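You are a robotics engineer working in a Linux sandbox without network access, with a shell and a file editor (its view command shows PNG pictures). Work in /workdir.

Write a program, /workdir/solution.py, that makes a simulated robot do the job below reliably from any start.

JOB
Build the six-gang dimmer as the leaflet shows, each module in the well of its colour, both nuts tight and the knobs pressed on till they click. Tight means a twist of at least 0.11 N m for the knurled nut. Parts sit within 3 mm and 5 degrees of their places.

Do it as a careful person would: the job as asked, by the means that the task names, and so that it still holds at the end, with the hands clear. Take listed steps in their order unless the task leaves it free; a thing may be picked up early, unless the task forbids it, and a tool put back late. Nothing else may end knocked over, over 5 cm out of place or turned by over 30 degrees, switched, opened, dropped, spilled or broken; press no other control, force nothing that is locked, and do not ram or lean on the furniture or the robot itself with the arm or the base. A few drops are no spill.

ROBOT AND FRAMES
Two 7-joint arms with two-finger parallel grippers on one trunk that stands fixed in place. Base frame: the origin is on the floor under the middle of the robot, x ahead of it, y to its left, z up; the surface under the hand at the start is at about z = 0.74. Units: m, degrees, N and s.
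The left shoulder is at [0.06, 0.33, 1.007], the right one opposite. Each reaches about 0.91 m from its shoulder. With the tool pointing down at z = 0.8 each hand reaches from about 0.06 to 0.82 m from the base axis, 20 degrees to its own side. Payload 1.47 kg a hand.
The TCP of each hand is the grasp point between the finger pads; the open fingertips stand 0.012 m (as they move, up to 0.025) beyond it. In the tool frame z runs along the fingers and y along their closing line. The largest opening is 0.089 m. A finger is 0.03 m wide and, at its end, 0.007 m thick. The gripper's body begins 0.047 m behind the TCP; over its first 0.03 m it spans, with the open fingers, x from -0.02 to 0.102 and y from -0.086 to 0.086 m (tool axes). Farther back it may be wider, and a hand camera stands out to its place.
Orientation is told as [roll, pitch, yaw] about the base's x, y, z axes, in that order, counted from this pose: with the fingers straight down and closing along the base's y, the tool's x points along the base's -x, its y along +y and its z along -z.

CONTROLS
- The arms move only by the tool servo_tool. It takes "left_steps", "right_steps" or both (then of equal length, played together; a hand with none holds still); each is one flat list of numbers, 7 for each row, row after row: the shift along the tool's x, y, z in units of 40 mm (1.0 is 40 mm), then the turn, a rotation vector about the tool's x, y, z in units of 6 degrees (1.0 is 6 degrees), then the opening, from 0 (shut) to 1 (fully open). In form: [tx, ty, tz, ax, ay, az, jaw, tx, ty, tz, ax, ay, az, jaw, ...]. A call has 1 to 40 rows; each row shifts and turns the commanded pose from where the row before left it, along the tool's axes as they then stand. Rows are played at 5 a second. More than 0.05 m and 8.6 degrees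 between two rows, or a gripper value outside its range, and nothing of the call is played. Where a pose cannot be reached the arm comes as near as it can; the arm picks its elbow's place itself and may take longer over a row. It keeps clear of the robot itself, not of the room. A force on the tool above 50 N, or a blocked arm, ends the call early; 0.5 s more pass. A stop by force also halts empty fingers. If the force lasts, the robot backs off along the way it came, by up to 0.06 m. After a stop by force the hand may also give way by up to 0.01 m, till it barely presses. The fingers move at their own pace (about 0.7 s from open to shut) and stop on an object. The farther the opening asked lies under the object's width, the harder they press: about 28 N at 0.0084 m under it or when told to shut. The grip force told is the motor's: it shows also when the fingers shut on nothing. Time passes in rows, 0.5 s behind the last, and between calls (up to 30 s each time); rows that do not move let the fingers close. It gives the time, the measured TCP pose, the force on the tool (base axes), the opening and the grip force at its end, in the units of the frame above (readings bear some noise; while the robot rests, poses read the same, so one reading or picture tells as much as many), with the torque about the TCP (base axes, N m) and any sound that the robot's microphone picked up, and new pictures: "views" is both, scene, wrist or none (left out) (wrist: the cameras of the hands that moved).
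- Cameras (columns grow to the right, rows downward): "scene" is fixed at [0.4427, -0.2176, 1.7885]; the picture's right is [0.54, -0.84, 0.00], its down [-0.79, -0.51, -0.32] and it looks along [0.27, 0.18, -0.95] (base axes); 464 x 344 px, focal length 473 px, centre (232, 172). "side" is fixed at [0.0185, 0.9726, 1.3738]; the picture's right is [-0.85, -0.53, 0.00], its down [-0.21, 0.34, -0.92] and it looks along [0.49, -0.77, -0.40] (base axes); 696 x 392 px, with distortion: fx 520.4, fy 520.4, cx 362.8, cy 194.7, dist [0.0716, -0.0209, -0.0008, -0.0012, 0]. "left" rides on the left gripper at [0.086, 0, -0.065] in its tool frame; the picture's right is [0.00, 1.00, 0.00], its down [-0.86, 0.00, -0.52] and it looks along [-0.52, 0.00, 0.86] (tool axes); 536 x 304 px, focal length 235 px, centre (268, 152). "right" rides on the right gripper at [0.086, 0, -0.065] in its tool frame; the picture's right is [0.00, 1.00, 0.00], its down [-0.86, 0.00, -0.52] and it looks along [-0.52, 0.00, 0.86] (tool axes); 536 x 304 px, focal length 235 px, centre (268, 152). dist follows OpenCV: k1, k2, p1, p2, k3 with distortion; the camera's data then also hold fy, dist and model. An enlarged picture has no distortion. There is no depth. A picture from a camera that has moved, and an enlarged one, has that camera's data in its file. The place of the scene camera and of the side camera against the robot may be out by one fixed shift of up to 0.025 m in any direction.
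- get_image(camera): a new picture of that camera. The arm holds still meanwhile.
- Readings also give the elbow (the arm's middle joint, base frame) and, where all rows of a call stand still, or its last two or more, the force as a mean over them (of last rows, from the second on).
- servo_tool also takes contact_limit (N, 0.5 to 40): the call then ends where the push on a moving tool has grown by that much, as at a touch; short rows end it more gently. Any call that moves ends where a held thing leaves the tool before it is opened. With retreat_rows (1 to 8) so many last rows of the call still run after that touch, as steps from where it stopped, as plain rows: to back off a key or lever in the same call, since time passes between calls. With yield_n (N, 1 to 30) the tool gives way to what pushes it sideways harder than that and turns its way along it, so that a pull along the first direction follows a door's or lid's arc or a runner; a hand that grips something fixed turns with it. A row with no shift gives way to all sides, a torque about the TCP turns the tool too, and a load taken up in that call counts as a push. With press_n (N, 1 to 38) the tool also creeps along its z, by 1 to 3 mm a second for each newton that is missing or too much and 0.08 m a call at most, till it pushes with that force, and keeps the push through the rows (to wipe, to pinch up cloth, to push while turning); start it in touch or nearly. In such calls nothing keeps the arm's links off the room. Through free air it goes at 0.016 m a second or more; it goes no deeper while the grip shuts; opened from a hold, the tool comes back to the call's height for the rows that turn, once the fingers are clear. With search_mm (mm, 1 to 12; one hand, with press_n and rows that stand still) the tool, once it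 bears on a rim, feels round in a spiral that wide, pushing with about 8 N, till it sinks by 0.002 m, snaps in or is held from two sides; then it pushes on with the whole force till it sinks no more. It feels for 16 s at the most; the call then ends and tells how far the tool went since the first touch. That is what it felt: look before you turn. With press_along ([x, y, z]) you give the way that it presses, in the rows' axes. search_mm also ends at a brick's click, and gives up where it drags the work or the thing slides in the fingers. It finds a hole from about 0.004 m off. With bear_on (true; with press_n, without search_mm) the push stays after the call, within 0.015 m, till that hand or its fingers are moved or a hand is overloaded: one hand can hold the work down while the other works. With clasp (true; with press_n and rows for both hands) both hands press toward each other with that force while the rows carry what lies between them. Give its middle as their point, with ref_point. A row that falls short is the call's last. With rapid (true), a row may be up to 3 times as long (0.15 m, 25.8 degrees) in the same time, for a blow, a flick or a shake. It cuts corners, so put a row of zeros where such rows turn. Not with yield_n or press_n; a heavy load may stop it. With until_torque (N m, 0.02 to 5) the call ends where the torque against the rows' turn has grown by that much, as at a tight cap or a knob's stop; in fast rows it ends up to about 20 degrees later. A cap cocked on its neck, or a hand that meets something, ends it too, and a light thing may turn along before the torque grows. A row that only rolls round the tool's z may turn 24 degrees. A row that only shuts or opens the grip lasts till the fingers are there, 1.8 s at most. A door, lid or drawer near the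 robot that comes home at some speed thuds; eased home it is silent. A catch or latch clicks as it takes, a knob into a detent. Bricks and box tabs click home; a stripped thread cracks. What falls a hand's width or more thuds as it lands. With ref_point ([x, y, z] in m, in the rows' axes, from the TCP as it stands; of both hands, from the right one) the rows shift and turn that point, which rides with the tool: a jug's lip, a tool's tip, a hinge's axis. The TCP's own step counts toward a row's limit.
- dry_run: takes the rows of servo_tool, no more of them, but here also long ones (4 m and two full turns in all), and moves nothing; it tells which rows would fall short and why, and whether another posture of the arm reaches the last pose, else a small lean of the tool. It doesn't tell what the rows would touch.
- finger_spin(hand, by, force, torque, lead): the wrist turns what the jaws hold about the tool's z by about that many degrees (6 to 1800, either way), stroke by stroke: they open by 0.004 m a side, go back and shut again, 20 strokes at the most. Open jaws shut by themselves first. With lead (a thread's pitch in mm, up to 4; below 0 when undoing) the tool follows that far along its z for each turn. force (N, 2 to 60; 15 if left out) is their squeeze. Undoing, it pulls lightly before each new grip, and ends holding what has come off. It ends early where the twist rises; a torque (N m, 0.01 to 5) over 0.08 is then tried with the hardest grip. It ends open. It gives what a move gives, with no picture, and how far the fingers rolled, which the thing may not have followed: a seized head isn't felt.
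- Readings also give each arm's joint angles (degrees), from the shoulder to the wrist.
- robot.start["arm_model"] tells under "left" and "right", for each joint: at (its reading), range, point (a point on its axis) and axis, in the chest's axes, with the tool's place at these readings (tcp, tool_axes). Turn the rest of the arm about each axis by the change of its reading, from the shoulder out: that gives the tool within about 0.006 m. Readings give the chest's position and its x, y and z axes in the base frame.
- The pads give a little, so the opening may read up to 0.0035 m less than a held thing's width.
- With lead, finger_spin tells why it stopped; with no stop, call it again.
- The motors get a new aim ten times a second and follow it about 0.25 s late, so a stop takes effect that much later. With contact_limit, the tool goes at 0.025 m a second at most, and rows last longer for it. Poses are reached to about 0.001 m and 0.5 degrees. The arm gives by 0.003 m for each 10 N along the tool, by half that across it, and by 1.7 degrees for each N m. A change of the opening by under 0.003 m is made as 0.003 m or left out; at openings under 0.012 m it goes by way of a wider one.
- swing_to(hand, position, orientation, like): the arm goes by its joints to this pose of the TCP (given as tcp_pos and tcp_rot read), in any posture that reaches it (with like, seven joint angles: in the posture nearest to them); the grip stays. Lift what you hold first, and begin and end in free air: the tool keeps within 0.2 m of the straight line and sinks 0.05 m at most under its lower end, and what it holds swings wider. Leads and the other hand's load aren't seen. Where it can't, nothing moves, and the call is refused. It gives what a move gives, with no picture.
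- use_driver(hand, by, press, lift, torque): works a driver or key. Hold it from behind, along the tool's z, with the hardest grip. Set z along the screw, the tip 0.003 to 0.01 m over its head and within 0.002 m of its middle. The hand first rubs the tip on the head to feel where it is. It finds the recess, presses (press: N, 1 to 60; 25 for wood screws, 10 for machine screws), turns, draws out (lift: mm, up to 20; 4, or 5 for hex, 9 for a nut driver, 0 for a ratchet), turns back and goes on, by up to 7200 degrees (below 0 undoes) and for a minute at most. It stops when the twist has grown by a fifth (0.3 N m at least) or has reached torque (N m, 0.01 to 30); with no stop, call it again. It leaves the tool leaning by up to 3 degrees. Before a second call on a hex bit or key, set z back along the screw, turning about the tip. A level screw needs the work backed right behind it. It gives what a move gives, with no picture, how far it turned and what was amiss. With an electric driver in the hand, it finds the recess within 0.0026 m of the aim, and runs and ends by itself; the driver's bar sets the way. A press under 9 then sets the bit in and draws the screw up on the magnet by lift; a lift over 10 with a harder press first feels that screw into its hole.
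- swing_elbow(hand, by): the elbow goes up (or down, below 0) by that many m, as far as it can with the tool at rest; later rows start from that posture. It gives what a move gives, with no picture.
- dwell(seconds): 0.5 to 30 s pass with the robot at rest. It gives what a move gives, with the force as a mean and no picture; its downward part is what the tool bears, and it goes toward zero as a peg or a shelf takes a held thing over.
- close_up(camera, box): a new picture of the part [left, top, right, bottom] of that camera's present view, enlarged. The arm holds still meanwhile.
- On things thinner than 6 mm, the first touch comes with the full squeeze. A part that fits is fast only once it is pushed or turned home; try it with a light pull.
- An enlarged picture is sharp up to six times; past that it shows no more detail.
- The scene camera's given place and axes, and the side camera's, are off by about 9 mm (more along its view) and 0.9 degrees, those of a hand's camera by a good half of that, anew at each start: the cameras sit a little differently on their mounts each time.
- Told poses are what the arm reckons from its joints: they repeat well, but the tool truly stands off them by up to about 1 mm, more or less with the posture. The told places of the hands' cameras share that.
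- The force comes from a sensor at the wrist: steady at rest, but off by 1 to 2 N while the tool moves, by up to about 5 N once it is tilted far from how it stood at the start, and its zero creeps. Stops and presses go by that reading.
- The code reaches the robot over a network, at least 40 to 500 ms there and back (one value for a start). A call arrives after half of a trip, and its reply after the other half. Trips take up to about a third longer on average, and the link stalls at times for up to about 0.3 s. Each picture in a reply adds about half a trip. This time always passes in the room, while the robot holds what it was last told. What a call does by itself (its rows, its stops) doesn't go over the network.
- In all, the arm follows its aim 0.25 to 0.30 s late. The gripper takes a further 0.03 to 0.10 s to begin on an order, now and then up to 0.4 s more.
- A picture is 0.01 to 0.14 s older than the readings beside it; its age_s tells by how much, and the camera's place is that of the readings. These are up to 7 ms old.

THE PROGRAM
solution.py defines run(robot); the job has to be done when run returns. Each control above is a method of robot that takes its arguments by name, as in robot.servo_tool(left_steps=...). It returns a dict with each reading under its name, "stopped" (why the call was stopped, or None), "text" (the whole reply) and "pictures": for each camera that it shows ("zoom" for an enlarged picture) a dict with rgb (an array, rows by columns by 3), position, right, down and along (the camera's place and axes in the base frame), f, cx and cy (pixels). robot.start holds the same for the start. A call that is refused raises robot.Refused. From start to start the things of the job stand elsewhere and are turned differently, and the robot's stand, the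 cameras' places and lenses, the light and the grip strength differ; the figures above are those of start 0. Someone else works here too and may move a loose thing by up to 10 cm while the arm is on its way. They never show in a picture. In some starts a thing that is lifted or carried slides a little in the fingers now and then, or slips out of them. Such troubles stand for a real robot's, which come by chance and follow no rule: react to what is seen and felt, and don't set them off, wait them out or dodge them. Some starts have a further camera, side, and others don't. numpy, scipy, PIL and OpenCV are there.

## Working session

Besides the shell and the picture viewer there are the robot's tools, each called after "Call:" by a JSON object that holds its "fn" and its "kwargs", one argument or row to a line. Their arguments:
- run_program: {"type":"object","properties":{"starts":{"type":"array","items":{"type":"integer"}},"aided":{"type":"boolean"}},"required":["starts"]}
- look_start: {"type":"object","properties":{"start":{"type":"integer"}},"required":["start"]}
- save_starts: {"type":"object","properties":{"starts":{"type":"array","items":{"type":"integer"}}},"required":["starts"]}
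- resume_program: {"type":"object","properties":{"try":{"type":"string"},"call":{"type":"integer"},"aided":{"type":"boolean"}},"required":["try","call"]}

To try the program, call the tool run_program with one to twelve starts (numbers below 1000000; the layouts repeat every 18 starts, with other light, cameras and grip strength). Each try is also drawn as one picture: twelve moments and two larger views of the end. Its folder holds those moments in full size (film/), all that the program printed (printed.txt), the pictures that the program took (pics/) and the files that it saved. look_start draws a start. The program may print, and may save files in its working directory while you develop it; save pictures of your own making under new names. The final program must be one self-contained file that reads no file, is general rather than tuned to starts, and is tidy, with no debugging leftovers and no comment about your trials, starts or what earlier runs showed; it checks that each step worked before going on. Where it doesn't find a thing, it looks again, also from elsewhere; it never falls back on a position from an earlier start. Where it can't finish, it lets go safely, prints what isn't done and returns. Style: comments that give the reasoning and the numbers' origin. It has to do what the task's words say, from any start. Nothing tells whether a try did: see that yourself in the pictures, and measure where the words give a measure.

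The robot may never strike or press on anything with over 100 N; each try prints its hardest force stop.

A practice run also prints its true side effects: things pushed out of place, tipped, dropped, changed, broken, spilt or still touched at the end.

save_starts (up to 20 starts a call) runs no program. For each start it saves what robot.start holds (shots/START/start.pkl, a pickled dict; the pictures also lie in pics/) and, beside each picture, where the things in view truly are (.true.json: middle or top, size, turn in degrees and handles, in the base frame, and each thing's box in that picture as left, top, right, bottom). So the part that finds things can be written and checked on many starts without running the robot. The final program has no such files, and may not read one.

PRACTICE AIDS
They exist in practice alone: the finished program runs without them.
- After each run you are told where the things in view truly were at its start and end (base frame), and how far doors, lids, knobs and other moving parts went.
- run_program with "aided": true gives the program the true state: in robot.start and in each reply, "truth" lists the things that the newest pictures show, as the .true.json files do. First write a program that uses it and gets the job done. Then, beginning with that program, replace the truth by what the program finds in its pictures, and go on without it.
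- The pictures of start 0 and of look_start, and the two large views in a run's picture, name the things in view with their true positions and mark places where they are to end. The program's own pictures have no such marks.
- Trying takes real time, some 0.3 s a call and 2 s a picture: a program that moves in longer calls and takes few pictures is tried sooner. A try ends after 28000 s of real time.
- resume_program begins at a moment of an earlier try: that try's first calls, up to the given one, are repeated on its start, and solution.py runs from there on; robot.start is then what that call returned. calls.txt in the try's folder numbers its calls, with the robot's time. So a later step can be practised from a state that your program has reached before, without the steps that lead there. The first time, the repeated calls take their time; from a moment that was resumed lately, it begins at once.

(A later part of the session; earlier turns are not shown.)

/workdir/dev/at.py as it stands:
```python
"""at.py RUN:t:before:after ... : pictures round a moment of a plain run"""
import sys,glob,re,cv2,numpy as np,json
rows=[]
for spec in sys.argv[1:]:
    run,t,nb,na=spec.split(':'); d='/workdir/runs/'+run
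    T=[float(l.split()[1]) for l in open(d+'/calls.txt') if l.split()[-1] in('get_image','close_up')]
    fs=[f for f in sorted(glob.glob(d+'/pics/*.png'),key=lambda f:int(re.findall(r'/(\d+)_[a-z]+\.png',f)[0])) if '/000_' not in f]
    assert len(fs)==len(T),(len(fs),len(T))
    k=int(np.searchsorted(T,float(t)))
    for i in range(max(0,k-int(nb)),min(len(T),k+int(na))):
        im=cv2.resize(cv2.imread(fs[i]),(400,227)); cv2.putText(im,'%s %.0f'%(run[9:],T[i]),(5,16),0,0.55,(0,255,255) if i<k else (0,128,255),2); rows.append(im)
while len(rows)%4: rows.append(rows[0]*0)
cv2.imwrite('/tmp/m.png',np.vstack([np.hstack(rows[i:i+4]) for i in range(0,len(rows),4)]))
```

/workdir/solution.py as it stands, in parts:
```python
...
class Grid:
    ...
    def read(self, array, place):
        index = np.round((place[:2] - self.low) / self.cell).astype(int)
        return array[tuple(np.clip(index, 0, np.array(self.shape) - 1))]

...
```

```bash
cd /workdir && cp dev/solution_044.py solution.py && cmp solution.py runs/044_start7202/solution.py && echo "restored: identical to the version run in 044"; python -c "import ast;ast.parse(open('solution.py').read());print('parses')"; cd dev && timeout 40 python at.py 047_start422219:396:4:16
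```

```text
restored: identical to the version run in 044
parses
```

View /tmp/m.png

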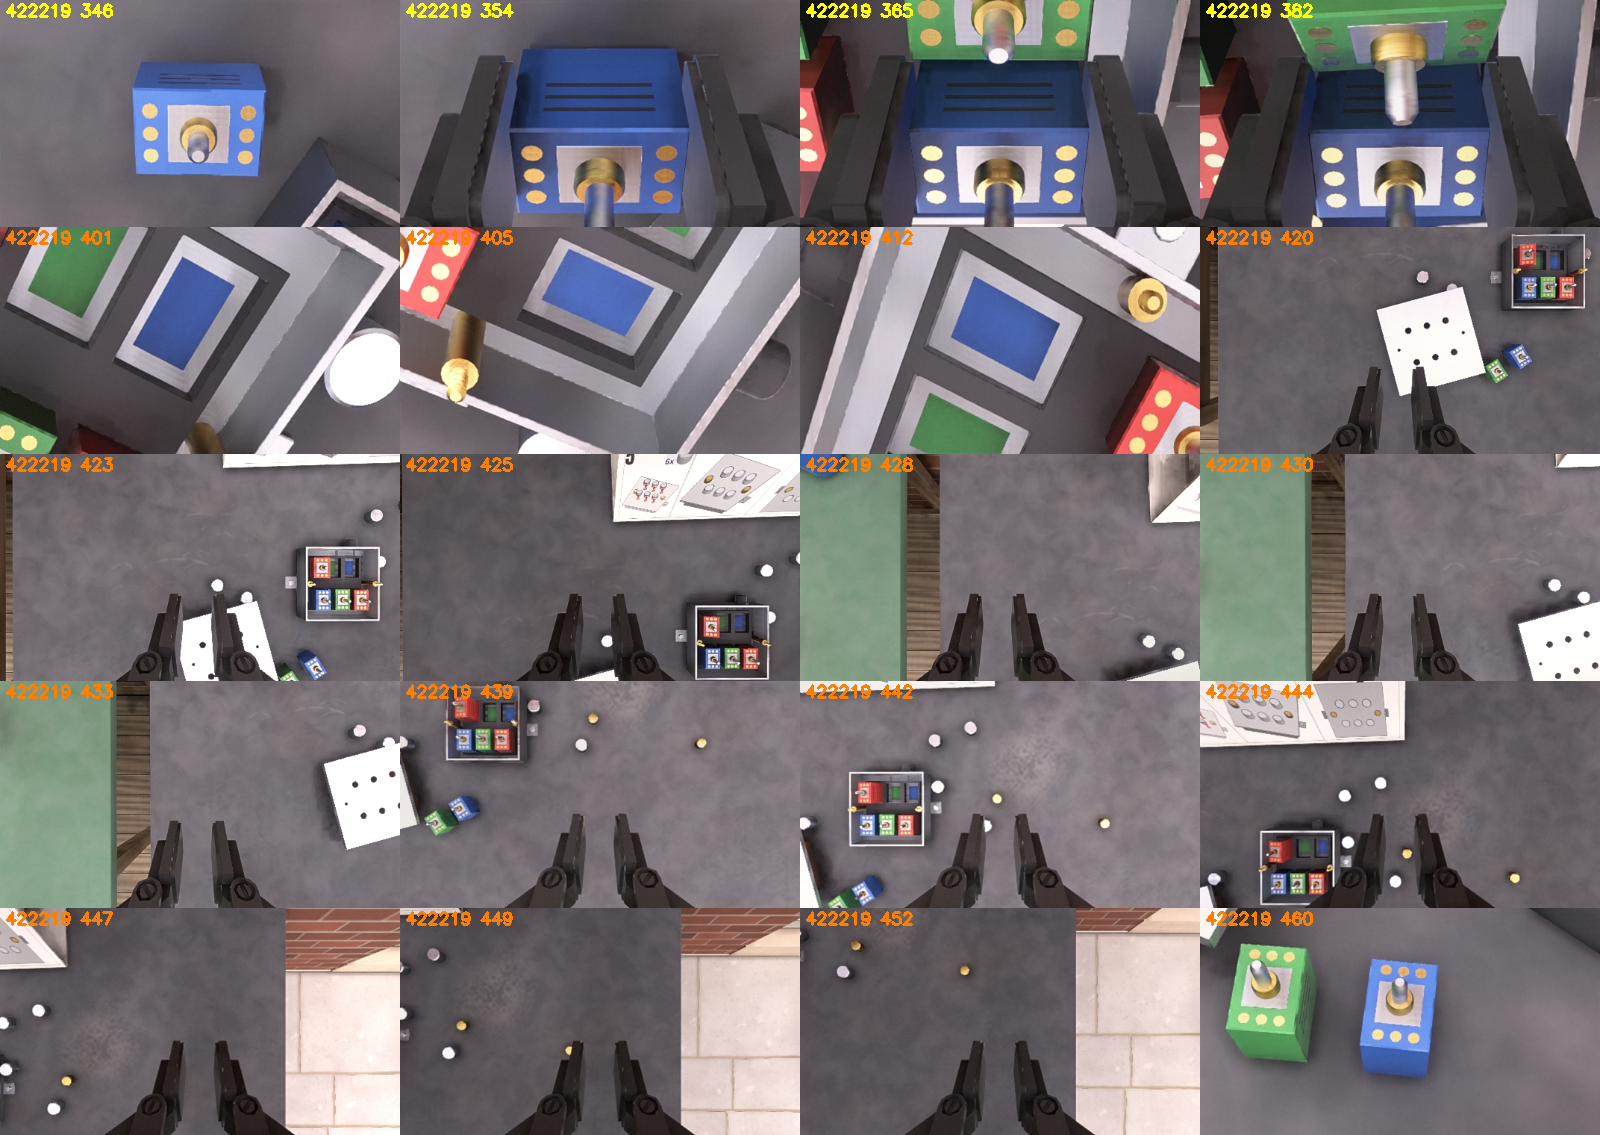

